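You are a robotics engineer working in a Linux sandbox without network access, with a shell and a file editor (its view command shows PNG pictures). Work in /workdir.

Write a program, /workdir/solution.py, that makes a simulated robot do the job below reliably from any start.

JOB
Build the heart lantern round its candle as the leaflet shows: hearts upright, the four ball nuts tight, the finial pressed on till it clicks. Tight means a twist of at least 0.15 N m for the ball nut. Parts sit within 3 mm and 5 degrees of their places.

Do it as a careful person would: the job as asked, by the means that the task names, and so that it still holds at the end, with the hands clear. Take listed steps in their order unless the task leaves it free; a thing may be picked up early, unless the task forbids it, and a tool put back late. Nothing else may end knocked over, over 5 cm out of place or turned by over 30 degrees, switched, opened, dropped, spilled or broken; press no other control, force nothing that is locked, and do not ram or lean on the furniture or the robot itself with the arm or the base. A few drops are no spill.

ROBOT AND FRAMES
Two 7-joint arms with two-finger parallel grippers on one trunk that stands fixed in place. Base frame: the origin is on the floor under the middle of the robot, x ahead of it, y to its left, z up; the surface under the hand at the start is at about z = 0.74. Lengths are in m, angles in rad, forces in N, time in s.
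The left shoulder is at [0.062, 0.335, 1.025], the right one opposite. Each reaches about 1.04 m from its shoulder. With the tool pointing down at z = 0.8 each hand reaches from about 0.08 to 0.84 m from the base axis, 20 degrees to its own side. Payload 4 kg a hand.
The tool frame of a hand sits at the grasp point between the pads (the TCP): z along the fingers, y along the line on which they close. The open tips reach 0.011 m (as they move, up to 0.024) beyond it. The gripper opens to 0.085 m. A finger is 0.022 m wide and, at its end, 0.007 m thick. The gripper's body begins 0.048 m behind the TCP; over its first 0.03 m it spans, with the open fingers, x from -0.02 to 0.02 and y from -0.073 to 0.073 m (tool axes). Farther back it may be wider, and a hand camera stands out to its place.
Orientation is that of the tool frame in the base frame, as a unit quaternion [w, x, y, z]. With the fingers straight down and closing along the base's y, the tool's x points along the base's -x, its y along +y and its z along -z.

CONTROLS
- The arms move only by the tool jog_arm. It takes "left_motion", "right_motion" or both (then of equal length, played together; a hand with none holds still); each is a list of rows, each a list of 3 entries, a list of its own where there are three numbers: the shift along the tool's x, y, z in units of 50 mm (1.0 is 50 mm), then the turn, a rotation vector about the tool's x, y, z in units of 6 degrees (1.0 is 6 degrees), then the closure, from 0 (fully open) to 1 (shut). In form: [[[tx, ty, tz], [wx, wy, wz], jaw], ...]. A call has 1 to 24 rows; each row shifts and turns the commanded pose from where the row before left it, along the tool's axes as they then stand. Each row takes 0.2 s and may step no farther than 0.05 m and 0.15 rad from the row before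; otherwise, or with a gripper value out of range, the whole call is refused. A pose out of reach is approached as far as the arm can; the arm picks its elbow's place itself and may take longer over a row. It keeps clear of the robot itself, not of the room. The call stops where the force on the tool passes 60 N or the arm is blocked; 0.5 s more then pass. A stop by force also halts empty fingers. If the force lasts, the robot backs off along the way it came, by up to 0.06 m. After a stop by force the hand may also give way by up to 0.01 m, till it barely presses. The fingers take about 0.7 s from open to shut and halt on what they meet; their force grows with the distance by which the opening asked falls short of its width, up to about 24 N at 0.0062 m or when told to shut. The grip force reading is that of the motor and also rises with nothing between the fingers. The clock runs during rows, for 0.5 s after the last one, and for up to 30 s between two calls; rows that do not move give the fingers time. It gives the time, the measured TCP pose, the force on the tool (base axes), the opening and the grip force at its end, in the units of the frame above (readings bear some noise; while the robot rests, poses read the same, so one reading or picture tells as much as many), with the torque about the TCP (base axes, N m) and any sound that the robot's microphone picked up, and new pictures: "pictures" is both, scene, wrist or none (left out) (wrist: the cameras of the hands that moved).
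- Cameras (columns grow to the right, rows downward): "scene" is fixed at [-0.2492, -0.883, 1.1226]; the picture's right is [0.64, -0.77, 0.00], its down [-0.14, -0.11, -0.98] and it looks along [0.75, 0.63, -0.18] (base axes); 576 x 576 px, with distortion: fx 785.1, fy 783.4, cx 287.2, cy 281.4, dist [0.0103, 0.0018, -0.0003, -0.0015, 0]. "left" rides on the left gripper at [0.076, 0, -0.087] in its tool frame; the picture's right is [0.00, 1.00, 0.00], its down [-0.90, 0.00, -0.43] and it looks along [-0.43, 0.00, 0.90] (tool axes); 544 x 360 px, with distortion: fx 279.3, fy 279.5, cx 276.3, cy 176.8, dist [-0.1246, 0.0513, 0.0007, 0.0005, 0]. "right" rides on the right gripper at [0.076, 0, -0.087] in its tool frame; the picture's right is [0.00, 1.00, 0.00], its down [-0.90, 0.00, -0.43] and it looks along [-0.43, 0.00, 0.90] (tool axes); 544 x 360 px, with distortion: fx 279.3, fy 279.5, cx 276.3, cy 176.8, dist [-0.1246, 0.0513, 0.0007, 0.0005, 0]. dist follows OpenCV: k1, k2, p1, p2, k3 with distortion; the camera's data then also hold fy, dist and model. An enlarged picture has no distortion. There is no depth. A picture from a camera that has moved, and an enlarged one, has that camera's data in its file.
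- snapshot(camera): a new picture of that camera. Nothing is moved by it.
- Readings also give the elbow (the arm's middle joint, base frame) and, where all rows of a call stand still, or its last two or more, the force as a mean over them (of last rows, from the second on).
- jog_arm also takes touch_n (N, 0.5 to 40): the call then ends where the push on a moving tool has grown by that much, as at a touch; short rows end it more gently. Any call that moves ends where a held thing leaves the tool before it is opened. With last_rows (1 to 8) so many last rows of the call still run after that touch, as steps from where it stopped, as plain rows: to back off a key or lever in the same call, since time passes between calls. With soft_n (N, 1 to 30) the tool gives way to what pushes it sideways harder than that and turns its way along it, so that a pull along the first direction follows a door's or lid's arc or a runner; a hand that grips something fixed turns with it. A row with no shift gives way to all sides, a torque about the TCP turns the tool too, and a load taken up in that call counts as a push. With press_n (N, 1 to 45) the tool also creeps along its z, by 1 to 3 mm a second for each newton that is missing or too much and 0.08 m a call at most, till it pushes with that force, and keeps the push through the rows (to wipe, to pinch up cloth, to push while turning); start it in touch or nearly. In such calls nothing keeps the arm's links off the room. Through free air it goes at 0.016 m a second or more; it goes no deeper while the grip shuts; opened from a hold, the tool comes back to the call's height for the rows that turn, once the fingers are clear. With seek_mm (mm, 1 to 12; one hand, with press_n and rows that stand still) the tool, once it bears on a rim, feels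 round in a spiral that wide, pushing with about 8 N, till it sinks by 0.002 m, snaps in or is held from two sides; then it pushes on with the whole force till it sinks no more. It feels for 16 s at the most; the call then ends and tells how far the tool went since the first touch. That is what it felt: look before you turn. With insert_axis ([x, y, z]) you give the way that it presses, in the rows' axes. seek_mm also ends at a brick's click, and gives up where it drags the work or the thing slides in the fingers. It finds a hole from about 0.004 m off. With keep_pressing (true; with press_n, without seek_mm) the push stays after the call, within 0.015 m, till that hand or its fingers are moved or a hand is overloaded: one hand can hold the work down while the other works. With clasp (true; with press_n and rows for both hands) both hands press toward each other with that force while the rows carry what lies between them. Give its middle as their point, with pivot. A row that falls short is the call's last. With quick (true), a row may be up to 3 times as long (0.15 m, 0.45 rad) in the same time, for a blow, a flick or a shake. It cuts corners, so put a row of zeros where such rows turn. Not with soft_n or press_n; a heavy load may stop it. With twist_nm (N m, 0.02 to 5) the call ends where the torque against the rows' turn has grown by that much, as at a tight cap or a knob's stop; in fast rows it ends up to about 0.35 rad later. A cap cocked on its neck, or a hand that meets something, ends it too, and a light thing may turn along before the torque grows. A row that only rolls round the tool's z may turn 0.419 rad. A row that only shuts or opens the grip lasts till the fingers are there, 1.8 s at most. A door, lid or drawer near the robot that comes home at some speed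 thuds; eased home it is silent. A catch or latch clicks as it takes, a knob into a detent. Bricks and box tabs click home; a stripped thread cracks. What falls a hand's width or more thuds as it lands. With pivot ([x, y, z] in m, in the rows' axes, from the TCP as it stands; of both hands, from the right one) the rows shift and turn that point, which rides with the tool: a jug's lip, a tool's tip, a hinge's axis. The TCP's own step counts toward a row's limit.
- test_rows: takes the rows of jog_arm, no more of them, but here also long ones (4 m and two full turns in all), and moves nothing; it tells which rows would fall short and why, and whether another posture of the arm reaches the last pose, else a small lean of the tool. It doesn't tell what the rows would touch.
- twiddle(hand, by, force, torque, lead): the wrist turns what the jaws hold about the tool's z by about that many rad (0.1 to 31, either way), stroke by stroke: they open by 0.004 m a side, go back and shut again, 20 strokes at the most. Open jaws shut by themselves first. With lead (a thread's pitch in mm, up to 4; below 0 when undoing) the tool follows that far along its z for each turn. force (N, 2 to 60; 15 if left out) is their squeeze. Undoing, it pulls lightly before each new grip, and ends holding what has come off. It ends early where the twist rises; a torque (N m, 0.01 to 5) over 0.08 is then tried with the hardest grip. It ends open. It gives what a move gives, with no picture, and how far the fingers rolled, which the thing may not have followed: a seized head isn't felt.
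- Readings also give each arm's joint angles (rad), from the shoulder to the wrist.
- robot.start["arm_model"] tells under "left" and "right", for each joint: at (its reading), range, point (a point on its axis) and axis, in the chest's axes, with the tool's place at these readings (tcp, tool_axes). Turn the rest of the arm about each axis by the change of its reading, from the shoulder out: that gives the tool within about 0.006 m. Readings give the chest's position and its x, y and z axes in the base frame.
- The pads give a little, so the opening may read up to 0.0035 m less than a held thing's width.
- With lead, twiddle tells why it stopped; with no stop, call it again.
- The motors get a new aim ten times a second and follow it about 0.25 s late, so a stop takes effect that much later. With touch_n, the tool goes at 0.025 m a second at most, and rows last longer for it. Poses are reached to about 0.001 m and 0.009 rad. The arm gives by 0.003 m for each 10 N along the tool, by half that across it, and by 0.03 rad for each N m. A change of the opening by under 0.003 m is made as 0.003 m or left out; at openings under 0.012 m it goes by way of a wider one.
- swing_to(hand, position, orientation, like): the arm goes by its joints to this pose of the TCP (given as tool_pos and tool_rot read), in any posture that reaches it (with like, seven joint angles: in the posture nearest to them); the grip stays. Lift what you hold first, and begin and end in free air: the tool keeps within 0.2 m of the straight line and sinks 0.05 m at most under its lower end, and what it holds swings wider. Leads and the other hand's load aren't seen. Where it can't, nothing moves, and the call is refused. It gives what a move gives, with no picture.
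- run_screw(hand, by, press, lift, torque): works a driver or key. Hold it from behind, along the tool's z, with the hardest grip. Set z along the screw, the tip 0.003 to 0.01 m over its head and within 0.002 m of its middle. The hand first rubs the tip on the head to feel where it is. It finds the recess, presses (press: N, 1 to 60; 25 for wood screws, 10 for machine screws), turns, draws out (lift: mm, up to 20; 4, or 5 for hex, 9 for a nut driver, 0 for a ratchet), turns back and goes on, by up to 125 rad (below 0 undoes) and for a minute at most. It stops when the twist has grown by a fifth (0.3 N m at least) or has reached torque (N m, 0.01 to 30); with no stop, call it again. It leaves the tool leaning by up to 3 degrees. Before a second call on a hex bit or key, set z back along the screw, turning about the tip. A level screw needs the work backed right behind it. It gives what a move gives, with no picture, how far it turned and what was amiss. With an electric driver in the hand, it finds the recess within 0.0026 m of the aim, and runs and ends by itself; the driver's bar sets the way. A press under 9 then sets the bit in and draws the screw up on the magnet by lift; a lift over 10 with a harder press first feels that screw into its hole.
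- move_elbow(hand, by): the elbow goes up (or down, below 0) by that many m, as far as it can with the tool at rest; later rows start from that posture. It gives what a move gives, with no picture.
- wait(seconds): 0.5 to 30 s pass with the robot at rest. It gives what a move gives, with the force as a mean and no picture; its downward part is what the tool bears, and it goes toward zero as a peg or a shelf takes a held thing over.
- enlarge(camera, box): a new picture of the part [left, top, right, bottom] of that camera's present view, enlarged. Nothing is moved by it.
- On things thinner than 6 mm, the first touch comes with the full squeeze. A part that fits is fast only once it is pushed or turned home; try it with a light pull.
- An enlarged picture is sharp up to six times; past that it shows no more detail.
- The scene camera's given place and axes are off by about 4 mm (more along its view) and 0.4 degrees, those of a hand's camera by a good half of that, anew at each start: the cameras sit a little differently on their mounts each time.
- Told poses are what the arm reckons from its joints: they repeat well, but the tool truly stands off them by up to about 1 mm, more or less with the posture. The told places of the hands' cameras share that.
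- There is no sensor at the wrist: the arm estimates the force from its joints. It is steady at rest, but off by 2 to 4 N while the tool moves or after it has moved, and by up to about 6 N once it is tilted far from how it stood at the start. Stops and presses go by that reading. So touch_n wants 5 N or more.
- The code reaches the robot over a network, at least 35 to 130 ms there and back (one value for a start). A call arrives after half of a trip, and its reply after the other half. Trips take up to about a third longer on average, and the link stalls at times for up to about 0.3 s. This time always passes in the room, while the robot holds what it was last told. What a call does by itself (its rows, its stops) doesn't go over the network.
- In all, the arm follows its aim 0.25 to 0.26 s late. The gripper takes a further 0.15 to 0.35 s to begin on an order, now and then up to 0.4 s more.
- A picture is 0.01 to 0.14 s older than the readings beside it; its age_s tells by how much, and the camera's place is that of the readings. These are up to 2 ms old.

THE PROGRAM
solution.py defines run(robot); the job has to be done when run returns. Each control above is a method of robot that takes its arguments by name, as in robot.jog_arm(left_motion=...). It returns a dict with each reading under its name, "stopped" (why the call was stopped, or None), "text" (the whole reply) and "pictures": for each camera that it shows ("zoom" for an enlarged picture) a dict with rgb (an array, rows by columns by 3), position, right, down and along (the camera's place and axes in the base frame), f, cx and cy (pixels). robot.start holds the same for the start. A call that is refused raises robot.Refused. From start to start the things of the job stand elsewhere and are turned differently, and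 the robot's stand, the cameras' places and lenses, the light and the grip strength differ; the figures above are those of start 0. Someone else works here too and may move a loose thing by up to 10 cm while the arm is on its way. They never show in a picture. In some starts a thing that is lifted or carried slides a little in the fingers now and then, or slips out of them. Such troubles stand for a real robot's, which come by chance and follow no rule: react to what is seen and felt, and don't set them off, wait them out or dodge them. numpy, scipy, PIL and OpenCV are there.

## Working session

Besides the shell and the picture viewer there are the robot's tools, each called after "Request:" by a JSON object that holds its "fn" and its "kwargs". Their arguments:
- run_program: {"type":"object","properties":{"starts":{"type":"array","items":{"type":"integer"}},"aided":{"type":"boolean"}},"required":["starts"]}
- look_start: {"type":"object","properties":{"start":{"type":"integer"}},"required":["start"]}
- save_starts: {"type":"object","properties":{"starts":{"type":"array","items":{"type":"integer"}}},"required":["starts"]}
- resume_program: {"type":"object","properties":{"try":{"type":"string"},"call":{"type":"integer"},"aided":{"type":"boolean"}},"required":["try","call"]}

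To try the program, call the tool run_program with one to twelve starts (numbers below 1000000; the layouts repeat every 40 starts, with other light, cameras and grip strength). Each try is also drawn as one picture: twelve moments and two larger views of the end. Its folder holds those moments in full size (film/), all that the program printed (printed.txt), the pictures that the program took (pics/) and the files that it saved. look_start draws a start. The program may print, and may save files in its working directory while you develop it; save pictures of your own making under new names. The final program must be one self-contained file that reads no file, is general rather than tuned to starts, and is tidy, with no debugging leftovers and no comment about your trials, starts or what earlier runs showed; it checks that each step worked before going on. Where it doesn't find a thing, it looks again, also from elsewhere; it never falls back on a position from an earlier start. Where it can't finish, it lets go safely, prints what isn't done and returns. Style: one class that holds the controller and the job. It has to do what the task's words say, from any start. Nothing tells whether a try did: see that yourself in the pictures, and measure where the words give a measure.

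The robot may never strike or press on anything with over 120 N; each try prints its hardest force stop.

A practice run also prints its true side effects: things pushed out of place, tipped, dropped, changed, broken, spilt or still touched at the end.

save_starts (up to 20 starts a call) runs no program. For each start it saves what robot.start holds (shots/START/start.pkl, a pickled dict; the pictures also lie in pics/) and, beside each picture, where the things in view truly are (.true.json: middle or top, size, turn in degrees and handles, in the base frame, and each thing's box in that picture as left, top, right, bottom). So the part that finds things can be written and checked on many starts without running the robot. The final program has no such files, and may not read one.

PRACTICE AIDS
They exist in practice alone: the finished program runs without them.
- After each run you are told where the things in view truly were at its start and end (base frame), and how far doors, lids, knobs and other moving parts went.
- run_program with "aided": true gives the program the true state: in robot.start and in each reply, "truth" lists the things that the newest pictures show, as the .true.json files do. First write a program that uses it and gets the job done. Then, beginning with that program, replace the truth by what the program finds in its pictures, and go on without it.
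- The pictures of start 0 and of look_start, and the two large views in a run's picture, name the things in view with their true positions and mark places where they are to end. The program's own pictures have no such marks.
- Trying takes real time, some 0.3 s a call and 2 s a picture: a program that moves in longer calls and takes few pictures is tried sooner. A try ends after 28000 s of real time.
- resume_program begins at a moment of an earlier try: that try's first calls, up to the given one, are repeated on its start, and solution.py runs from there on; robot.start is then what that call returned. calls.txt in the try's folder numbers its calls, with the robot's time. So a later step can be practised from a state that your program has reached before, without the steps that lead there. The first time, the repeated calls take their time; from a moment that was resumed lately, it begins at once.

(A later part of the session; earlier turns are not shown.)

```bash
cd /workdir && ls && wc -l src/*.py solution.py && tail -30 solution.py && python3 -c "import ast;ast.parse(open('solution.py').read());print('ok')"
```

```text
__pycache__
build.py
ck.py
ckpt
core0.py
dev.py
e1.py
e2.py
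e3.py
ed.py
homes.npy
lantern.py
lantern_old.py
lib0.py
mock.py
mont.py
o1.txt
o2.txt
p1.py
panelcases.pkl
pics
racks.npy
runs
shots
solution.py
src
src_old
start0
sv.py
t1.py
t10.py
t11.py
t12.py
t13.py
t14.py
t15.py
t16.py
t17.py
t18.py
t2.py
t20.py
t21.py
t22.py
t23.py
t24.py
t25.py
t26.py
t27.py
t28.py
t29.py
t3.py
t30.py
t31.py
t32.py
t33.py
t34.py
t35.py
t36.py
t37.py
t38.py
t39.py
t4.py
t40.py
t41.py
t42.py
t43.py
t44.py
t45.py
t46.py
t4b.py
t5.py
t6.py
t7.py
t8.py
t9.py
v
vis0.py
x_a.py
x_b.py
x_c.py
x_d.py
x_e.py
x_f.py
x_g.py
x_s.py
x_survey.py
   232 src/10_head.py
   172 src/20_kit.py
   234 src/30_motion.py
   244 src/40_vision.py
   262 src/50_find.py
   212 src/60_handle.py
   205 src/70_job.py
   143 src/75_panel.py
   183 src/80_top.py
    74 src/90_run.py
  2106 solution.py
  4067 total
        if s.part is not None:
            t=s.held[hand]; goal=s.one('base').pose@seat@frame([0,0,.182])@inverse(t.grip)
            over,across=s.route(hand,s.aim[hand],goal,s.body(.004,t)); n=max(1,round(s.part*len(across))); s.part=None
            s.move(hand,s.leaned(hand,over[0])); s.follow(hand,across[:n-1] or across[:1]); s.jaw[hand]=.6; s.follow(hand,across[n-1:n+1],rest=2)
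            t.pose,t.lost,s.held[hand]=s.aim[hand]@t.grip,True,None; raise Trouble('dropped on purpose at '+brief(t.pose))
        return Dev.find_grooves(s,hand,side,seat)
def _recover(s,thing):
    a=thing.pose; n=s.ncall; LanternBuilder.recover(s,thing); f=(lambda p:brief(middle_of(thing.kind,p))) if thing.kind in LYING else brief
    s.log(f'  RECOVERED {thing.kind} #{n}-{s.ncall} {f(a)} -> {f(thing.pose)}')
    if thing.kind in PANELS: s.scene(middle_of(thing.kind,thing.pose)[:3,3],.16); s.save(f'found{s.ncall}',quiet=True)
Dev.recover=_recover
def _rim(s,p):
    r=LanternBuilder.rim_plan(s,p)
    if r: T=p.pose@r[1]; s.log(f'  RIM #{s.ncall} {r[0]} tips {np.round(apply(r[1],.0244*UP)[::2]*1e3)} head {np.degrees(np.arctan2(T[1,2],T[0,2])):.0f} down {-np.degrees(np.arcsin(T[2,2])):.0f} lean {np.degrees(np.arcsin(abs(r[1][1,2]))):.0f}')
    return r
Dev.rim_plan=_rim
def _jaw(s,hand,w):
    out=LanternBuilder.set_jaw(s,hand,w)
    if sys._getframe(1).f_code.co_name in('lift_by_rim','walk_round'): s.scene(s.aim[hand][:3,3],.14); s.look(hand)
    return out
Dev.set_jaw=_jaw
def _walk(s,hand):
    p=s.held[hand]; s.scene(s.aim[hand][:3,3],.16); LanternBuilder.walk_round(s,hand); s.log(f'  STOOD #{s.ncall} {mid(p)} hold {np.round(inverse(p.grip)[:3,3]*1e3,1)}')
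Dev.walk_round=_walk


def run(robot):
    s=Dev(robot); s.verbose=False; s.maxt=3500
    if stretch(s,'finding the parts','the finial'): print('DONE')
    s.attempt(s.withdraw); s.save('end')
ok
```

Request:
{"fn": "run_program", "kwargs": {"starts": [169,178,170,167,200,207,209,213,215,217,210,211]}}

```text
start 169: the program ran to its end; ended at 2153 s after 881 calls; force stops 0; side effects: none; picture: runs/038_start169/film.png
truly, at the start (base frame, m): lantern base middle [0.551, -0.117, 0.749], turned 104.0 degrees; corner post middle [0.645, 0.287, 0.821], turned -90.0 degrees; red heart panel middle [0.691, -0.359, 0.807], turned -91.0 degrees; corner post middle [0.645, 0.229, 0.821], turned -90.0 degrees; pink heart panel middle [0.688, -0.487, 0.807], turned -91.0 degrees; corner post middle [0.645, 0.171, 0.821], turned -90.0 degrees; red heart panel middle [0.633, -0.486, 0.807], turned -91.0 degrees; corner post middle [0.645, 0.113, 0.821], turned -90.0 degrees; pink heart panel middle [0.636, -0.358, 0.807], turned -91.0 degrees; gold candle cup middle [0.55, 0.2, 0.769], turned -90.0 degrees; battery pillar candle middle [0.429, 0.033, 0.784], turned 157.0 degrees; lantern roof middle [0.502, -0.419, 0.787], turned -91.0 degrees; ball nut middle [0.727, 0.12, 0.751], turned 64.0 degrees; ball nut middle [0.579, 0.346, 0.751], turned -128.0 degrees; ball nut middle [0.671, 0.059, 0.751], turned -44.0 degrees; ball nut middle [0.386, 0.179, 0.751], turned 60.0 degrees
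truly, at the end (base frame, m): lantern base middle [0.486, -0.007, 0.749], turned 89.0 degrees; corner post middle [0.432, 0.049, 0.824], turned 85.0 degrees; red heart panel middle [0.431, -0.006, 0.822], turned 89.0 degrees; corner post middle [0.543, 0.046, 0.824], turned -3.0 degrees; pink heart panel middle [0.488, 0.048, 0.822], turned 179.0 degrees; corner post middle [0.54, -0.063, 0.825], turned -95.0 degrees; red heart panel middle [0.542, -0.009, 0.822], turned 89.0 degrees; corner post middle [0.43, -0.061, 0.824], turned 175.0 degrees; pink heart panel middle [0.486, -0.062, 0.822], turned -1.0 degrees; gold candle cup middle [0.487, -0.008, 0.759], turned -91.0 degrees; battery pillar candle middle [0.487, -0.008, 0.793], turned 157.0 degrees; lantern roof middle [0.486, -0.008, 0.905], turned -91.0 degrees; ball nut middle [0.543, 0.046, 0.907], turned -13.0 degrees; ball nut middle [0.432, 0.049, 0.907], turned -147.0 degrees; ball nut middle [0.43, -0.061, 0.907], turned 74.0 degrees; ball nut middle [0.54, -0.063, 0.907], turned 125.0 degrees
  TROUBLE #415 there is no room or reach to take the nut | attempt>advance>fit_nut>take>grasp
  TROUBLE #423 the nut isn't where it was | fit_nut>stand_up>examine>examine>spot
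  RECOVERED nut #424-448 (384.1,179.4,749.0) y0.0 t0.0 -> (375.4,209.0,750.4) y0.0 t0.0
  EXAMINE #513 (726.4,120.1,751.3) y178.4 t64.2 tilt 116
  #548 t1218 l  (628.7,197.0,805.1) y118.8 t44.8 F [0.5, -3.4, 0.2] Mz -0.08 w23.6 q-0.5,-1.0  STOP 7: the arm was blocked (upper arm on something outside) {'the left upper arm leant on something, up to 52 N': ''}
  TROUBLE #548 the left hand was stopped on its way | turn_over>set_down>carry>settle>travel
  #550 t1221 l  (628.6,208.0,836.8) y118.7 t43.3 F [-0.4, 1.5, -1.7] Mz -0.03 w23.6 q-0.4,-1.1   {'the left upper arm leant on something, up to 41 N': ''}
  EXAMINE #581 (637.0,260.4,766.3) y-78.4 t55.8 tilt 124
  #611 t1316 l  (629.7,194.5,819.8) y117.5 t44.3 F [2.1, -4.2, 2.9] Mz -0.12 w23.6 q-0.5,-1.0  STOP 7: the arm was blocked (upper arm on something outside) {'the left upper arm leant on something, up to 74 N': ''}
  TROUBLE #611 the left hand was stopped on its way | turn_over>set_down>carry>settle>travel
  #613 t1317 l  (629.1,201.8,915.5) y117.9 t43.8 F [0.6, 0.3, -1.0] Mz -0.26 w23.6 q-0.4,-1.3   {'the left upper arm leant on something, up to 28 N': ''}
  EXAMINE #642 (636.7,260.5,766.3) y-90.8 t54.6 tilt 125
  #875 t2142 r  (484.9,-9.7,954.6) y89.0 t1.7 F [-0.9, 0.6, 1.7] Mz -0.17 w13.6 q-0.1,0.8 {'press_n': 10, 'seek_mm': 4} STOP 3: it sank and bears again, or is held from two sides {'the right tool went since the first touch': [-0.0061, -0.0006, -0.0112], 'heard': 'snap'}
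DONE
== CKPT end call 881 t 2153.0 real 5417

start 178: the program ran to its end; ended at 1874 s after 722 calls; force stops 0; side effects: none; picture: runs/038_start178/film.png
truly, at the start (base frame, m): lantern base middle [0.576, -0.009, 0.749], turned 96.0 degrees; corner post middle [0.617, 0.493, 0.821], turned -84.0 degrees; red heart panel middle [0.682, -0.228, 0.807], turned -97.0 degrees; corner post middle [0.623, 0.436, 0.821], turned -84.0 degrees; pink heart panel middle [0.667, -0.355, 0.807], turned -97.0 degrees; corner post middle [0.629, 0.378, 0.821], turned -84.0 degrees; red heart panel middle [0.612, -0.348, 0.807], turned -97.0 degrees; corner post middle [0.635, 0.32, 0.821], turned -84.0 degrees; pink heart panel middle [0.628, -0.221, 0.807], turned -97.0 degrees; gold candle cup middle [0.531, 0.397, 0.769], turned -84.0 degrees; battery pillar candle middle [0.401, 0.171, 0.784], turned 29.0 degrees; lantern roof middle [0.489, -0.269, 0.787], turned -97.0 degrees; ball nut middle [0.37, 0.417, 0.751], turned 128.0 degrees; ball nut middle [0.469, 0.458, 0.766], turned 168.0 degrees; ball nut middle [0.536, 0.177, 0.751], turned -47.0 degrees; ball nut middle [0.479, 0.344, 0.766], turned 177.0 degrees
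truly, at the end (base frame, m): lantern base middle [0.503, 0.0, 0.749], turned 87.0 degrees; corner post middle [0.451, 0.058, 0.824], turned 83.0 degrees; red heart panel middle [0.448, 0.004, 0.822], turned -93.0 degrees; corner post middle [0.561, 0.052, 0.824], turned -7.0 degrees; pink heart panel middle [0.506, 0.055, 0.822], turned 177.0 degrees; corner post middle [0.555, -0.058, 0.824], turned -97.0 degrees; red heart panel middle [0.558, -0.003, 0.822], turned -93.0 degrees; corner post middle [0.445, -0.051, 0.824], turned 174.0 degrees; pink heart panel middle [0.5, -0.054, 0.822], turned -3.0 degrees; gold candle cup middle [0.504, 0.0, 0.759], turned 92.0 degrees; battery pillar candle middle [0.504, 0.0, 0.793], turned 26.0 degrees; lantern roof middle [0.502, 0.001, 0.905], turned -93.0 degrees; ball nut middle [0.561, 0.052, 0.907], turned -167.0 degrees; ball nut middle [0.451, 0.058, 0.907], turned -151.0 degrees; ball nut middle [0.445, -0.051, 0.907], turned 25.0 degrees; ball nut middle [0.555, -0.058, 0.907], turned -132.0 degrees
  fit8 spot #80 (521.7,389.2,755.0) y0.0 t0.0 d [-1.  -1.1  0. ] q0.07
  TROUBLE #80 the cup isn't where it was | fit_cup>fit_part>take>grasp>spot
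  RECOVERED cup #81-103 (531.0,398.5,755.0) y0.0 t0.0 -> (558.5,358.9,756.0) y0.0 t0.0
  fit125 sight #630 (519.0,243.0,834.7) y-0.3 t37.5 d [-0.4 -0.9 -0.2] q0.35
  fit126 sight #630 (519.0,243.0,834.7) y-0.3 t37.5 d [-0.4 -0.9 -0.2] q0.35
  TROUBLE #630 the finial isn't seen in the fingers | attempt>advance>fit_finial>hand_over>inspect
  fit128 sight #652 (518.6,243.4,834.9) y-0.3 t36.8 d [-0.7 -0.3 -0.1] q0.34
  fit129 sight #652 (518.7,243.0,834.9) y-0.3 t36.5 d [-0.7 -0.5 -0.4] q0.35
  TROUBLE #652 the finial isn't seen in the fingers | attempt>advance>fit_finial>hand_over>inspect
  fit131 sight #674 (519.2,242.8,833.6) y-0.1 t36.2 d [-0.3 -0.5 -0.5] q0.38
  fit132 sight #674 (519.2,242.8,833.6) y-0.1 t36.2 d [-0.3 -0.5 -0.5] q0.38
  TROUBLE #674 the finial isn't seen in the fingers | attempt>advance>fit_finial>hand_over>inspect
  fit134 sight #696 (519.9,243.5,834.9) y-0.2 t36.5 d [ 0.3  0.4 -0.1] q0.45
  fit135 sight #696 (519.9,243.4,834.9) y-0.3 t36.4 d [ 0.3  0.6 -0. ] q0.45
  #717 t1865 r  (502.3,4.4,949.3) y87.1 t0.9 F [-4.3, -1.1, 25.5] Mz 0.06 w13.6 q-0.3,0.7 {'press_n': 26}  {'heard': 'snap'}
DONE
== CKPT end call 722 t 1873.6 real 5069

start 170: the program ran to its end; ended at 1929 s after 722 calls; force stops 0; side effects: none; picture: runs/038_start170/film.png
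truly, at the start (base frame, m): lantern base middle [0.67, -0.092, 0.749], turned 94.0 degrees; corner post middle [0.717, 0.356, 0.821], turned -94.0 degrees; red heart panel middle [0.783, -0.323, 0.807], turned -90.0 degrees; corner post middle [0.713, 0.298, 0.821], turned -94.0 degrees; pink heart panel middle [0.783, -0.451, 0.807], turned -90.0 degrees; corner post middle [0.709, 0.241, 0.821], turned -94.0 degrees; red heart panel middle [0.728, -0.451, 0.807], turned -90.0 degrees; corner post middle [0.704, 0.183, 0.821], turned -94.0 degrees; pink heart panel middle [0.728, -0.323, 0.807], turned -90.0 degrees; gold candle cup middle [0.616, 0.277, 0.769], turned -94.0 degrees; battery pillar candle middle [0.622, 0.356, 0.799], turned -94.0 degrees; lantern roof middle [0.596, -0.386, 0.787], turned -90.0 degrees; ball nut middle [0.512, 0.03, 0.751], turned 121.0 degrees; ball nut middle [0.746, 0.112, 0.751], turned -149.0 degrees; ball nut middle [0.806, 0.354, 0.751], turned -107.0 degrees; ball nut middle [0.506, 0.429, 0.751], turned 88.0 degrees
truly, at the end (base frame, m): lantern base middle [0.531, -0.001, 0.749], turned 88.0 degrees; corner post middle [0.478, 0.055, 0.824], turned 85.0 degrees; red heart panel middle [0.476, 0.0, 0.822], turned -91.0 degrees; corner post middle [0.587, 0.052, 0.824], turned -5.0 degrees; pink heart panel middle [0.533, 0.054, 0.822], turned 179.0 degrees; corner post middle [0.584, -0.058, 0.824], turned -95.0 degrees; red heart panel middle [0.586, -0.003, 0.822], turned 89.0 degrees; corner post middle [0.475, -0.054, 0.824], turned 175.0 degrees; pink heart panel middle [0.529, -0.056, 0.822], turned -1.0 degrees; gold candle cup middle [0.532, -0.002, 0.759], turned -95.0 degrees; battery pillar candle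 middle [0.531, -0.001, 0.793], turned -126.0 degrees; lantern roof middle [0.53, -0.002, 0.905], turned -92.0 degrees; ball nut middle [0.584, -0.058, 0.907], turned -158.0 degrees; ball nut middle [0.475, -0.054, 0.907], turned -60.0 degrees; ball nut middle [0.478, 0.055, 0.907], turned -51.0 degrees; ball nut middle [0.587, 0.052, 0.907], turned -54.0 degrees
  SIGHT #256 red panel [ 1.5 -0.1  9.9] 0.9deg q0.97
  SIGHT #305 pink panel [-0.9 -0.2  5.7] 0.5deg q0.96
  EXAMINE #453 (504.9,428.3,751.3) y88.6 t61.1 tilt 119
  #717 t1921 r  (530.9,-2.0,959.4) y89.5 t0.5 F [-1.7, -2.9, 18.1] Mz 0.13 w13.6 q-0.1,0.9 {'press_n': 18}  {'heard': 'snap'}
DONE
== CKPT end call 722 t 1929.0 real 5243

start 167: the program ran to its end; ended at 2015 s after 800 calls; force stops 0; side effects: none; picture: runs/038_start167/film.png
truly, at the start (base frame, m): lantern base middle [0.645, 0.076, 0.749], turned -1.0 degrees; corner post middle [0.726, 0.449, 0.821], turned -89.0 degrees; red heart panel middle [0.738, -0.191, 0.807], turned -91.0 degrees; corner post middle [0.727, 0.391, 0.821], turned -89.0 degrees; pink heart panel middle [0.735, -0.319, 0.807], turned -91.0 degrees; corner post middle [0.728, 0.333, 0.821], turned -89.0 degrees; red heart panel middle [0.68, -0.317, 0.807], turned -91.0 degrees; corner post middle [0.729, 0.275, 0.821], turned -89.0 degrees; pink heart panel middle [0.683, -0.189, 0.807], turned -91.0 degrees; gold candle cup middle [0.633, 0.36, 0.769], turned -89.0 degrees; battery pillar candle middle [0.631, 0.44, 0.799], turned -89.0 degrees; lantern roof middle [0.549, -0.25, 0.787], turned -91.0 degrees; ball nut middle [0.56, 0.509, 0.751], turned -13.0 degrees; ball nut middle [0.494, 0.376, 0.766], turned -33.0 degrees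; ball nut middle [0.577, 0.436, 0.766], turned 143.0 degrees; ball nut middle [0.45, 0.305, 0.751], turned 74.0 degrees
truly, at the end (base frame, m): lantern base middle [0.497, 0.012, 0.749], turned 0.0 degrees; corner post middle [0.442, 0.067, 0.824], turned 86.0 degrees; red heart panel middle [0.442, 0.012, 0.822], turned -89.0 degrees; corner post middle [0.552, 0.067, 0.824], turned -3.0 degrees; pink heart panel middle [0.496, 0.067, 0.822], turned -179.0 degrees; corner post middle [0.552, -0.043, 0.824], turned -94.0 degrees; red heart panel middle [0.552, 0.012, 0.822], turned -89.0 degrees; corner post middle [0.442, -0.042, 0.824], turned 176.0 degrees; pink heart panel middle [0.497, -0.043, 0.822], turned 1.0 degrees; gold candle cup middle [0.497, 0.013, 0.759], turned 180.0 degrees; battery pillar candle middle [0.497, 0.013, 0.793], turned -146.0 degrees; lantern roof middle [0.496, 0.013, 0.905], turned -90.0 degrees; ball nut middle [0.442, 0.067, 0.907], turned -21.0 degrees; ball nut middle [0.552, -0.043, 0.907], turned 24.0 degrees; ball nut middle [0.552, 0.067, 0.907], turned -160.0 degrees; ball nut middle [0.442, -0.042, 0.907], turned -64.0 degrees
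  #95 t149 l  (630.2,360.3,925.8) y45.0 t0.1 F [1.0, 0.1, -1.5] Mz -0.12 w33.6 q0.4,-0.5  STOP 5: the held thing left the tool 
  TROUBLE #95 the cup slipped from the fingers | carry>settle>travel>follow>check_hold
  RECOVERED cup #96-119 (632.0,359.9,889.0) y-0.0 t0.1 -> (628.2,351.2,755.6) y0.0 t0.0
  #218 t321 l  (724.1,448.1,1030.4) y91.4 t5.2 F [1.9, -0.1, -0.4] Mz -0.11 w0.0 q0.4,-1.3  STOP 5: the held thing left the tool {'heard': 'thud'}
  TROUBLE #218 the post slipped from the fingers | carry>settle>travel>follow>check_hold
  RECOVERED post #219-242 (730.7,450.0,966.9) y91.5 t5.0 -> (832.1,421.2,757.2) y88.9 t82.2
  RECOVERED post #280-303 (643.0,360.0,831.5) y-165.0 t0.0 -> (642.9,360.8,832.1) y-165.2 t0.0
  EXAMINE #470 (448.2,305.0,751.3) y73.3 t64.7 tilt 115
  #794 t2004 r  (494.8,9.9,956.7) y90.6 t1.0 F [0.5, -0.3, -2.6] Mz 0.1 w13.6 q-0.1,0.9 {'touch_n': 6} STOP 5: touch {'heard': 'snap'}
DONE
== CKPT end call 800 t 2014.8 real 5319

start 200: the program ran to its end; ended at 1880 s after 691 calls; force stops 0; side effects: none; picture: runs/038_start200/film.png
truly, at the start (base frame, m): lantern base middle [0.653, -0.019, 0.749], turned 92.0 degrees; corner post middle [0.776, 0.36, 0.821], turned -103.0 degrees; red heart panel middle [0.773, -0.226, 0.807], turned -86.0 degrees; corner post middle [0.763, 0.303, 0.821], turned -103.0 degrees; pink heart panel middle [0.781, -0.354, 0.807], turned -86.0 degrees; corner post middle [0.749, 0.247, 0.821], turned -103.0 degrees; red heart panel middle [0.726, -0.357, 0.807], turned -86.0 degrees; corner post middle [0.736, 0.19, 0.821], turned -103.0 degrees; pink heart panel middle [0.718, -0.229, 0.807], turned -86.0 degrees; gold candle cup middle [0.663, 0.296, 0.769], turned -103.0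 degrees; battery pillar candle middle [0.733, 0.108, 0.784], turned 85.0 degrees; lantern roof middle [0.59, -0.301, 0.787], turned -86.0 degrees; ball nut middle [0.668, 0.399, 0.766], turned 154.0 degrees; ball nut middle [0.533, 0.002, 0.751], turned 50.0 degrees; ball nut middle [0.654, 0.163, 0.751], turned 180.0 degrees; ball nut middle [0.8, 0.398, 0.751], turned -169.0 degrees
truly, at the end (base frame, m): lantern base middle [0.53, 0.005, 0.749], turned 89.0 degrees; corner post middle [0.476, 0.061, 0.824], turned 85.0 degrees; red heart panel middle [0.475, 0.006, 0.822], turned -90.0 degrees; corner post middle [0.586, 0.058, 0.824], turned -3.0 degrees; pink heart panel middle [0.531, 0.06, 0.822], turned 179.0 degrees; corner post middle [0.584, -0.051, 0.824], turned -95.0 degrees; red heart panel middle [0.585, 0.003, 0.822], turned 90.0 degrees; corner post middle [0.474, -0.049, 0.824], turned 175.0 degrees; pink heart panel middle [0.528, -0.05, 0.822], turned -1.0 degrees; gold candle cup middle [0.53, 0.005, 0.759], turned -165.0 degrees; battery pillar candle middle [0.531, 0.004, 0.793], turned 83.0 degrees; lantern roof middle [0.529, 0.005, 0.905], turned -91.0 degrees; ball nut middle [0.586, 0.058, 0.907], turned -135.0 degrees; ball nut middle [0.584, -0.051, 0.907], turned 141.0 degrees; ball nut middle [0.474, -0.049, 0.907], turned -18.0 degrees; ball nut middle [0.476, 0.061, 0.907], turned -5.0 degrees
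  fit6 spot #77 (527.8,3.0,749.0) y0.0 t0.0 d [0. 0. 0.] q0.00
  TROUBLE #77 the nut isn't where it was | put_aside>shift>take>grasp>spot
  RECOVERED nut #78-99 (532.0,3.0,749.0) y0.0 t0.0 -> (531.9,-92.2,750.3) y0.0 t0.0
  #686 t1872 r  (528.9,3.9,958.0) y89.8 t1.8 F [-3.4, -5.1, 17.1] Mz 0.11 w13.7 q-0.0,0.9 {'press_n': 18}  {'heard': 'snap'}
DONE
== CKPT end call 691 t 1880.4 real 5023

start 207: the program ran to its end; ended at 1848 s after 671 calls; force stops 0; side effects: none; picture: runs/038_start207/film.png
truly, at the start (base frame, m): lantern base middle [0.645, 0.076, 0.749], turned -1.0 degrees; corner post middle [0.726, 0.449, 0.821], turned -89.0 degrees; red heart panel middle [0.738, -0.191, 0.807], turned -91.0 degrees; corner post middle [0.727, 0.391, 0.821], turned -89.0 degrees; pink heart panel middle [0.734, -0.319, 0.807], turned -91.0 degrees; corner post middle [0.728, 0.333, 0.821], turned -89.0 degrees; red heart panel middle [0.679, -0.317, 0.807], turned -91.0 degrees; corner post middle [0.729, 0.275, 0.821], turned -89.0 degrees; pink heart panel middle [0.683, -0.19, 0.807], turned -91.0 degrees; gold candle cup middle [0.633, 0.36, 0.769], turned -89.0 degrees; battery pillar candle middle [0.632, 0.44, 0.799], turned -89.0 degrees; lantern roof middle [0.549, -0.25, 0.787], turned -91.0 degrees; ball nut middle [0.56, 0.509, 0.751], turned -13.0 degrees; ball nut middle [0.494, 0.376, 0.766], turned -33.0 degrees; ball nut middle [0.578, 0.436, 0.766], turned 143.0 degrees; ball nut middle [0.45, 0.305, 0.751], turned 74.0 degrees
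truly, at the end (base frame, m): lantern base middle [0.49, 0.012, 0.749], turned -1.0 degrees; corner post middle [0.437, 0.068, 0.824], turned 85.0 degrees; corner post middle [0.546, 0.066, 0.825], turned -4.0 degrees; pink heart panel middle [0.492, 0.067, 0.822], turned 179.0 degrees; corner post middle [0.544, -0.044, 0.824], turned -95.0 degrees; corner post middle [0.434, -0.041, 0.824], turned 175.0 degrees; pink heart panel middle [0.489, -0.043, 0.822], turned -1.0 degrees; gold candle cup middle [0.491, 0.012, 0.759], turned 178.0 degrees; battery pillar candle middle [0.49, 0.012, 0.793], turned -151.0 degrees; lantern roof middle [0.49, 0.012, 0.905], turned -91.0 degrees; ball nut middle [0.437, 0.068, 0.907], turned -14.0 degrees; ball nut middle [0.544, -0.044, 0.907], turned 22.0 degrees; ball nut middle [0.546, 0.066, 0.907], turned -158.0 degrees; ball nut middle [0.434, -0.041, 0.907], turned -61.0 degrees; heart finial middle [0.49, 0.012, 0.936], turned 87.0 degrees; post board middle [0.628, 0.36, 0.747], turned -89.0 degrees
  fit10 sight #101 (491.7,9.1,770.1) y-90.1 t1.7 d [ 1.7 -0.7  0.8] q0.50
  EXAMINE #333 (449.7,305.7,751.3) y78.0 t67.5 tilt 112
  #666 t1839 r  (490.4,13.0,950.0) y89.0 t1.3 F [-6.0, -1.9, 25.8] Mz 0.09 w13.7 q-0.2,0.8 {'press_n': 26}  {'heard': 'snap'}
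DONE
== CKPT end call 671 t 1847.6 real 4883

start 209: the program ran to its end; ended at 1774 s after 859 calls; force stops 0; side effects: none; picture: runs/038_start209/film.png
truly, at the start (base frame, m): lantern base middle [0.551, -0.117, 0.749], turned 104.0 degrees; corner post middle [0.645, 0.287, 0.821], turned -90.0 degrees; red heart panel middle [0.691, -0.359, 0.807], turned -91.0 degrees; corner post middle [0.645, 0.229, 0.821], turned -90.0 degrees; pink heart panel middle [0.688, -0.487, 0.807], turned -91.0 degrees; corner post middle [0.645, 0.171, 0.821], turned -90.0 degrees; red heart panel middle [0.633, -0.486, 0.807], turned -91.0 degrees; corner post middle [0.645, 0.113, 0.821], turned -90.0 degrees; pink heart panel middle [0.636, -0.358, 0.807], turned -91.0 degrees; gold candle cup middle [0.55, 0.2, 0.769], turned -90.0 degrees; battery pillar candle middle [0.429, 0.033, 0.784], turned 157.0 degrees; lantern roof middle [0.502, -0.419, 0.787], turned -91.0 degrees; ball nut middle [0.727, 0.12, 0.751], turned 64.0 degrees; ball nut middle [0.579, 0.346, 0.751], turned -128.0 degrees; ball nut middle [0.671, 0.059, 0.751], turned -44.0 degrees; ball nut middle [0.386, 0.179, 0.751], turned 60.0 degrees
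truly, at the end (base frame, m): lantern base middle [0.493, -0.01, 0.749], turned 90.0 degrees; corner post middle [0.438, 0.045, 0.824], turned 90.0 degrees; red heart panel middle [0.438, -0.01, 0.822], turned 91.0 degrees; corner post middle [0.548, 0.046, 0.824], turned 0.0 degrees; pink heart panel middle [0.493, 0.045, 0.822], turned -180.0 degrees; corner post middle [0.548, -0.065, 0.824], turned -94.0 degrees; red heart panel middle [0.548, -0.009, 0.822], turned 91.0 degrees; corner post middle [0.438, -0.065, 0.824], turned 176.0 degrees; pink heart panel middle [0.493, -0.065, 0.822], turned 1.0 degrees; gold candle cup middle [0.493, -0.01, 0.759], turned -89.0 degrees; battery pillar candle middle [0.493, -0.009, 0.793], turned 158.0 degrees; lantern roof middle [0.492, -0.01, 0.905], turned -90.0 degrees; ball nut middle [0.638, 0.251, 0.766], turned 151.0 degrees; ball nut middle [0.579, 0.346, 0.751], turned -128.0 degrees; ball nut middle [0.438, -0.065, 0.907], turned 101.0 degrees; ball nut middle [0.548, -0.065, 0.907], turned 145.0 degrees
0.0 q0.2,1.1  STOP 8: the held thing left the tool {'heard': 'thud'}
  TROUBLE #443 the pink panel slipped from the fingers | carry>settle>travel>follow>check_hold
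  RECOVERED pink panel #444-462 (657.3,-119.9,822.1) y-155.6 t90.0 -> (605.4,-81.0,751.6) y178.6 t89.9
  RECOVERED pink panel #469-487 (633.0,-141.0,751.6) y178.6 t89.9 -> (627.7,-131.5,742.2) y178.7 t89.8
  RECOVERED pink panel #494-513 (523.0,-181.5,742.2) y178.7 t89.8 -> (523.9,-177.8,742.3) y-169.5 t89.9
  RECOVERED pink panel #520-538 (403.0,-177.8,742.3) y-169.5 t89.9 -> (405.5,-177.5,742.3) y-166.6 t90.0
  RECOVERED pink panel #545-563 (363.0,-177.5,742.3) y-166.6 t90.0 -> (364.3,-176.8,742.3) y-162.5 t89.9
  RIM #564 right tips [32. 18.] head -72 down 15 lean 15
  STOOD #590 (597.0,-220.0,804.0) y-90.0 t0.0 hold [-42.7  -0.    5.9]
  STOOD #606 (657.0,-120.0,790.5) y105.0 t90.0 hold [-43.8  -0.  121. ]
  SIGHT #622 pink panel [-5.3 -0.2  0.1] 0.1deg q1.00
  STOOD #623 (537.0,-220.0,804.0) y60.0 t0.0 hold [ -6.2   0.2 115.7]
  EXAMINE #805 (726.8,120.8,751.3) y-175.8 t54.4 tilt 126
  #836 t1748 l  (630.9,197.2,846.2) y114.1 t37.4 F [-0.8, -1.6, -5.0] Mz 0.34 w24.1 q-0.7,-1.8  STOP 7: the arm was blocked (upper arm on something outside) {'the left upper arm leant on something, up to 68 N': ''}
  TROUBLE #836 the left hand was stopped on its way | turn_over>set_down>carry>settle>travel
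  #838 t1749 l  (633.3,200.1,846.2) y113.7 t38.1 F [2.2, -12.8, 8.1] Mz 0.4 w24.1 q-0.7,-1.7  STOP 1: the arm was blocked (upper arm on something outside) {'the left upper arm leant on something, up to 62 N': ''}
  TROUBLE #838 the left hand was stopped on its way | regroup>set_down>carry>settle>travel
  #840 t1750 l  (634.0,213.6,839.0) y114.2 t37.2 F [0.7, -2.4, 2.0] Mz 0.06 w24.1 q-0.7,-1.7  STOP 1: the arm was blocked (upper arm on something outside) {'the left upper arm leant on something, up to 50 N': ''}
  TROUBLE #840 the left hand was stopped on its way | regroup>set_down>carry>settle>travel
  #842 t1752 l  (634.8,223.1,835.2) y106.8 t13.8 F [-1.9, 0.3, -0.4] Mz 0.06 w24.1 q0.1,-2.2   {'the left upper arm leant on something, up to 16 N': ''}
  TROUBLE #848 the right hand didn't get to its place | examine>examine>use>park>travel
  TROUBLE #849 the right hand didn't get to its place | examine>examine>use>park>travel
  TROUBLE #850 the right hand didn't get to its place | examine>examine>use>park>travel
GAVE UP in nut 3
== CKPT trouble call 853 t 1761.5 real 3915
== CKPT end call 859 t 1774.2 real 3929

start 213: the program ran to its end; ended at 1786 s after 642 calls; force stops 0; side effects: none; picture: runs/038_start213/film.png
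truly, at the start (base frame, m): lantern base middle [0.695, -0.097, 0.749], turned 11.0 degrees; corner post middle [0.745, 0.337, 0.821], turned -90.0 degrees; red heart panel middle [0.758, -0.307, 0.807], turned -84.0 degrees; corner post middle [0.745, 0.279, 0.821], turned -90.0 degrees; pink heart panel middle [0.772, -0.434, 0.807], turned -84.0 degrees; corner post middle [0.745, 0.221, 0.821], turned -90.0 degrees; red heart panel middle [0.717, -0.44, 0.807], turned -84.0 degrees; corner post middle [0.745, 0.163, 0.821], turned -90.0 degrees; pink heart panel middle [0.703, -0.313, 0.807], turned -84.0 degrees; gold candle cup middle [0.65, 0.25, 0.769], turned -90.0 degrees; battery pillar candle middle [0.65, 0.33, 0.799], turned -90.0 degrees; lantern roof middle [0.579, -0.391, 0.787], turned -84.0 degrees; ball nut middle [0.707, 0.227, 0.766], turned -153.0 degrees; ball nut middle [0.681, 0.404, 0.751], turned 176.0 degrees; ball nut middle [0.528, -0.12, 0.751], turned -147.0 degrees; ball nut middle [0.807, 0.161, 0.751], turned -117.0 degrees
truly, at the end (base frame, m): lantern base middle [0.528, 0.003, 0.749], turned 0.0 degrees; corner post middle [0.473, 0.058, 0.824], turned 86.0 degrees; red heart panel middle [0.473, 0.002, 0.822], turned 91.0 degrees; corner post middle [0.583, 0.058, 0.824], turned -4.0 degrees; pink heart panel middle [0.529, 0.058, 0.822], turned -179.0 degrees; corner post middle [0.583, -0.052, 0.824], turned -93.0 degrees; red heart panel middle [0.583, 0.003, 0.822], turned 90.0 degrees; corner post middle [0.473, -0.052, 0.824], turned 177.0 degrees; pink heart panel middle [0.529, -0.052, 0.822], turned 1.0 degrees; gold candle cup middle [0.529, 0.003, 0.759], turned -90.0 degrees; battery pillar candle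 middle [0.529, 0.002, 0.793], turned -120.0 degrees; lantern roof middle [0.529, 0.004, 0.905], turned -90.0 degrees; ball nut middle [0.583, -0.052, 0.907], turned -95.0 degrees; ball nut middle [0.473, 0.058, 0.907], turned 177.0 degrees; ball nut middle [0.473, -0.052, 0.907], turned -51.0 degrees; ball nut middle [0.583, 0.058, 0.907], turned -34.0 degrees
  #637 t1777 r  (528.7,3.6,953.5) y91.1 t1.1 F [-5.0, -2.9, 20.7] Mz 0.12 w13.6 q-0.1,0.9 {'press_n': 26}  {'heard': 'snap'}
DONE
== CKPT end call 642 t 1785.7 real 5006

start 215: the program ran to its end; ended at 2130 s after 822 calls; force stops 0; side effects: none; picture: runs/038_start215/film.png
truly, at the start (base frame, m): lantern base middle [0.568, -0.031, 0.749], turned -11.0 degrees; corner post middle [0.731, 0.362, 0.821], turned -93.0 degrees; red heart panel middle [0.715, -0.252, 0.807], turned -84.0 degrees; corner post middle [0.727, 0.304, 0.821], turned -93.0 degrees; pink heart panel middle [0.729, -0.379, 0.807], turned -84.0 degrees; corner post middle [0.724, 0.246, 0.821], turned -93.0 degrees; red heart panel middle [0.674, -0.385, 0.807], turned -84.0 degrees; corner post middle [0.72, 0.188, 0.821], turned -93.0 degrees; pink heart panel middle [0.66, -0.258, 0.807], turned -84.0 degrees; gold candle cup middle [0.631, 0.281, 0.769], turned -93.0 degrees; battery pillar candle middle [0.635, 0.361, 0.799], turned -93.0 degrees; lantern roof middle [0.536, -0.336, 0.787], turned -84.0 degrees; ball nut middle [0.688, 0.434, 0.751], turned -110.0 degrees; ball nut middle [0.41, 0.363, 0.751], turned -154.0 degrees; ball nut middle [0.687, 0.341, 0.766], turned -154.0 degrees; ball nut middle [0.477, 0.096, 0.751], turned 168.0 degrees
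truly, at the end (base frame, m): lantern base middle [0.493, 0.001, 0.749], turned -1.0 degrees; corner post middle [0.439, 0.058, 0.824], turned 85.0 degrees; red heart panel middle [0.438, 0.002, 0.822], turned -91.0 degrees; corner post middle [0.549, 0.055, 0.824], turned -4.0 degrees; pink heart panel middle [0.494, 0.056, 0.822], turned 179.0 degrees; corner post middle [0.546, -0.055, 0.824], turned -95.0 degrees; red heart panel middle [0.548, 0.0, 0.822], turned 89.0 degrees; corner post middle [0.437, -0.052, 0.824], turned 175.0 degrees; pink heart panel middle [0.491, -0.053, 0.822], turned -1.0 degrees; gold candle cup middle [0.493, 0.001, 0.759], turned -95.0 degrees; battery pillar candle middle [0.493, 0.001, 0.793], turned -125.0 degrees; lantern roof middle [0.492, 0.002, 0.905], turned -91.0 degrees; ball nut middle [0.439, 0.058, 0.907], turned -59.0 degrees; ball nut middle [0.546, -0.055, 0.907], turned -107.0 degrees; ball nut middle [0.549, 0.055, 0.907], turned -95.0 degrees; ball nut middle [0.437, -0.052, 0.907], turned -125.0 degrees
  SIGHT #131 post [ 0.6  0.3 11.6] 0.1deg q0.86
  #184 t285 l  (582.9,207.2,1030.2) y-1.8 t0.2 F [-1.4, 1.9, 0.3] Mz -0.04 w0.0 q-0.2,-0.3  STOP 7: the held thing left the tool {'heard': 'thud'}
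  TROUBLE #184 the post slipped from the fingers | carry>settle>travel>follow>check_hold
  RECOVERED post #185-206 (582.4,207.0,966.5) y-1.7 t0.4 -> (571.8,126.8,765.9) y-11.3 t88.7
  RECOVERED post #238-262 (547.0,350.0,831.5) y135.0 t0.0 -> (547.3,350.4,832.3) y134.8 t0.0
  #272 t452 l  (547.3,350.2,1013.1) y-45.4 t0.3 F [-1.0, 1.6, 1.2] Mz 0.05 w0.0 q-0.1,0.8  STOP 4: the held thing left the tool 
  TROUBLE #272 the post slipped from the fingers | carry>settle>travel>follow>check_hold
  RECOVERED post #273-296 (546.7,350.6,949.8) y134.9 t0.0 -> (544.9,352.0,832.5) y147.0 t0.0
  fit131 spot #707 (721.7,-124.4,747.0) y-94.6 t87.7 d [-0.7 -2.5  0. ] q0.10
  TROUBLE #707 the finial isn't where it was | stage>shift>take>grasp>spot
  RECOVERED finial #708-728 (722.4,-115.9,747.0) y-81.3 t87.7 -> (757.6,-134.9,748.7) y-59.5 t87.7
  fit134 spot #740 (757.3,-134.5,748.7) y-53.4 t87.7 d [0. 0. 0.] q0.00
  TROUBLE #740 the finial isn't where it was | stage>shift>take>grasp>spot
  RECOVERED finial #741-759 (757.3,-134.5,748.7) y-59.4 t87.7 -> (763.1,-82.8,748.5) y-60.6 t87.7
  #765 t2034 r  (763.8,-86.0,777.9) y29.3 t12.6 F [1.9, -0.1, -0.6] Mz 0.08 w0.0 q0.1,0.3  STOP 1: the held thing left the tool 
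  TROUBLE #767 there is no room or reach to take the finial | hand_over>stage>shift>take>grasp
  #817 t2122 r  (492.8,2.6,959.6) y88.7 t1.2 F [-3.0, -3.3, 18.3] Mz -0.05 w13.7 q0.1,0.9 {'press_n': 18}  {'heard': 'snap'}
DONE
== CKPT end call 822 t 2130.3 real 5479

start 217: the program ran to its end; ended at 1827 s after 645 calls; force stops 0; side effects: none; picture: runs/038_start217/film.png
truly, at the start (base frame, m): lantern base middle [0.653, -0.038, 0.749], turned 54.0 degrees; corner post middle [0.695, 0.337, 0.821], turned -90.0 degrees; red heart panel middle [0.715, -0.287, 0.807], turned -86.0 degrees; corner post middle [0.695, 0.279, 0.821], turned -90.0 degrees; pink heart panel middle [0.723, -0.415, 0.807], turned -86.0 degrees; corner post middle [0.695, 0.221, 0.821], turned -90.0 degrees; red heart panel middle [0.668, -0.419, 0.807], turned -86.0 degrees; corner post middle [0.695, 0.163, 0.821], turned -90.0 degrees; pink heart panel middle [0.66, -0.291, 0.807], turned -86.0 degrees; gold candle cup middle [0.6, 0.25, 0.769], turned -90.0 degrees; battery pillar candle middle [0.6, 0.33, 0.799], turned -90.0 degrees; lantern roof middle [0.532, -0.363, 0.787], turned -86.0 degrees; ball nut middle [0.515, 0.07, 0.751], turned -155.0 degrees; ball nut middle [0.75, 0.388, 0.751], turned -41.0 degrees; ball nut middle [0.468, 0.246, 0.766], turned 2.0 degrees; ball nut middle [0.467, 0.394, 0.751], turned -148.0 degrees
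truly, at the end (base frame, m): lantern base middle [0.502, 0.002, 0.749], turned 88.0 degrees; corner post middle [0.45, 0.059, 0.824], turned 85.0 degrees; red heart panel middle [0.447, 0.004, 0.822], turned -92.0 degrees; corner post middle [0.559, 0.055, 0.824], turned -5.0 degrees; pink heart panel middle [0.505, 0.057, 0.822], turned 178.0 degrees; corner post middle [0.555, -0.055, 0.824], turned -96.0 degrees; red heart panel middle [0.558, 0.0, 0.822], turned 89.0 degrees; corner post middle [0.445, -0.051, 0.824], turned 174.0 degrees; pink heart panel middle [0.5, -0.052, 0.822], turned -2.0 degrees; gold candle cup middle [0.502, 0.002, 0.759], turned -92.0 degrees; battery pillar candle middle [0.502, 0.002, 0.793], turned -122.0 degrees; lantern roof middle [0.502, 0.003, 0.905], turned -92.0 degrees; ball nut middle [0.445, -0.051, 0.907], turned -70.0 degrees; ball nut middle [0.45, 0.059, 0.907], turned 0.0 degrees; ball nut middle [0.555, -0.055, 0.907], turned 67.0 degrees; ball nut middle [0.559, 0.055, 0.907], turned -155.0 degrees
  #640 t1818 r  (501.7,4.4,949.3) y88.6 t1.7 F [-4.2, -3.5, 26.0] Mz 0.17 w13.6 q-0.1,0.9 {'press_n': 26}  {'heard': 'snap'}
DONE
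== CKPT end call 645 t 1827.0 real 5168

start 210: the program ran to its end; ended at 2019 s after 735 calls; force stops 0; side effects: none; picture: runs/038_start210/film.png
truly, at the start (base frame, m): lantern base middle [0.67, -0.092, 0.749], turned 94.0 degrees; corner post middle [0.717, 0.356, 0.821], turned -94.0 degrees; red heart panel middle [0.783, -0.323, 0.807], turned -90.0 degrees; corner post middle [0.713, 0.298, 0.821], turned -94.0 degrees; pink heart panel middle [0.783, -0.451, 0.807], turned -90.0 degrees; corner post middle [0.709, 0.241, 0.821], turned -94.0 degrees; red heart panel middle [0.728, -0.451, 0.807], turned -90.0 degrees; corner post middle [0.704, 0.183, 0.821], turned -94.0 degrees; pink heart panel middle [0.728, -0.323, 0.807], turned -90.0 degrees; gold candle cup middle [0.616, 0.277, 0.769], turned -94.0 degrees; battery pillar candle middle [0.622, 0.356, 0.799], turned -94.0 degrees; lantern roof middle [0.596, -0.386, 0.787], turned -90.0 degrees; ball nut middle [0.512, 0.03, 0.751], turned 121.0 degrees; ball nut middle [0.746, 0.112, 0.751], turned -149.0 degrees; ball nut middle [0.806, 0.354, 0.751], turned -107.0 degrees; ball nut middle [0.506, 0.429, 0.751], turned 88.0 degrees
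truly, at the end (base frame, m): lantern base middle [0.532, 0.0, 0.749], turned 88.0 degrees; corner post middle [0.479, 0.056, 0.825], turned 85.0 degrees; red heart panel middle [0.477, 0.001, 0.822], turned -91.0 degrees; corner post middle [0.589, 0.053, 0.824], turned -5.0 degrees; pink heart panel middle [0.533, 0.055, 0.822], turned 179.0 degrees; corner post middle [0.585, -0.057, 0.824], turned -95.0 degrees; red heart panel middle [0.587, -0.002, 0.822], turned 89.0 degrees; corner post middle [0.475, -0.053, 0.825], turned 176.0 degrees; pink heart panel middle [0.53, -0.055, 0.822], turned -1.0 degrees; gold candle cup middle [0.532, 0.0, 0.759], turned -96.0 degrees; battery pillar candle middle [0.533, 0.0, 0.793], turned -126.0 degrees; lantern roof middle [0.531, 0.0, 0.905], turned -91.0 degrees; ball nut middle [0.585, -0.057, 0.907], turned -152.0 degrees; ball nut middle [0.475, -0.053, 0.907], turned -66.0 degrees; ball nut middle [0.479, 0.056, 0.907], turned -49.0 degrees; ball nut middle [0.589, 0.053, 0.907], turned -67.0 degrees
  EXAMINE #456 (506.3,428.1,751.3) y88.6 t61.1 tilt 119
  #730 t2011 r  (530.8,-0.3,958.4) y89.5 t1.0 F [-2.0, -1.0, 16.6] Mz 0.07 w13.6 q0.2,1.0 {'press_n': 18}  {'heard': 'snap'}
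DONE
== CKPT end call 735 t 2019.4 real 5507

start 211: the program ran to its end; ended at 2079 s after 849 calls; force stops 0; side effects: none; picture: runs/038_start211/film.png
truly, at the start (base frame, m): lantern base middle [0.57, -0.121, 0.749], turned -77.0 degrees; corner post middle [0.712, 0.335, 0.821], turned -85.0 degrees; red heart panel middle [0.77, -0.296, 0.807], turned -83.0 degrees; corner post middle [0.717, 0.277, 0.821], turned -85.0 degrees; pink heart panel middle [0.786, -0.423, 0.807], turned -83.0 degrees; corner post middle [0.722, 0.22, 0.821], turned -85.0 degrees; red heart panel middle [0.731, -0.43, 0.807], turned -83.0 degrees; corner post middle [0.727, 0.162, 0.821], turned -85.0 degrees; pink heart panel middle [0.715, -0.303, 0.807], turned -83.0 degrees; gold candle cup middle [0.625, 0.24, 0.769], turned -85.0 degrees; battery pillar candle middle [0.618, 0.32, 0.799], turned -85.0 degrees; lantern roof middle [0.592, -0.382, 0.787], turned -83.0 degrees; ball nut middle [0.642, 0.415, 0.751], turned -20.0 degrees; ball nut middle [0.809, 0.191, 0.751], turned -96.0 degrees; ball nut middle [0.668, 0.389, 0.75], turned -137.0 degrees; ball nut middle [0.499, 0.051, 0.751], turned 156.0 degrees
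truly, at the end (base frame, m): lantern base middle [0.532, 0.003, 0.749], turned -93.0 degrees; corner post middle [0.48, 0.06, 0.825], turned 84.0 degrees; red heart panel middle [0.477, 0.005, 0.822], turned 88.0 degrees; corner post middle [0.59, 0.055, 0.824], turned -4.0 degrees; pink heart panel middle [0.534, 0.058, 0.822], turned 178.0 degrees; corner post middle [0.585, -0.055, 0.824], turned -96.0 degrees; red heart panel middle [0.587, 0.0, 0.822], turned 88.0 degrees; corner post middle [0.475, -0.049, 0.824], turned 174.0 degrees; pink heart panel middle [0.53, -0.052, 0.822], turned -2.0 degrees; gold candle cup middle [0.532, 0.003, 0.759], turned -121.0 degrees; battery pillar candle middle [0.533, 0.003, 0.793], turned -118.0 degrees; lantern roof middle [0.532, 0.003, 0.905], turned -93.0 degrees; ball nut middle [0.48, 0.06, 0.907], turned 21.0 degrees; ball nut middle [0.585, -0.055, 0.907], turned -102.0 degrees; ball nut middle [0.59, 0.055, 0.907], turned 173.0 degrees; ball nut middle [0.475, -0.049, 0.907], turned -123.0 degrees
  fit9 spot #97 (621.0,226.2,755.0) y0.0 t0.0 d [ 0.5 -1.6  0. ] q0.06
  TROUBLE #97 the cup isn't where it was | fit_cup>fit_part>take>grasp>spot
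  RECOVERED cup #98-120 (625.3,239.6,755.0) y0.0 t0.0 -> (669.1,205.9,755.7) y0.0 t0.0
  EXAMINE #473 (669.0,387.6,751.3) y146.3 t19.1 tilt 161
  EXAMINE #528 (526.3,273.4,766.3) y133.9 t15.8 tilt 164
  EXAMINE #579 (531.4,266.0,766.3) y156.5 t57.1 tilt 123
  #843 t2069 r  (531.9,1.9,955.5) y87.9 t0.2 F [-0.2, 1.9, -0.1] Mz 0.14 w13.4 q0.0,0.9 {'press_n': 10, 'seek_mm': 4} STOP 3: it sank and bears again, or is held from two sides {'the right tool went since the first touch': [0.0028, 0.0011, -0.0094], 'heard': 'snap'}
DONE
== CKPT end call 849 t 2079.4 real 5316
```

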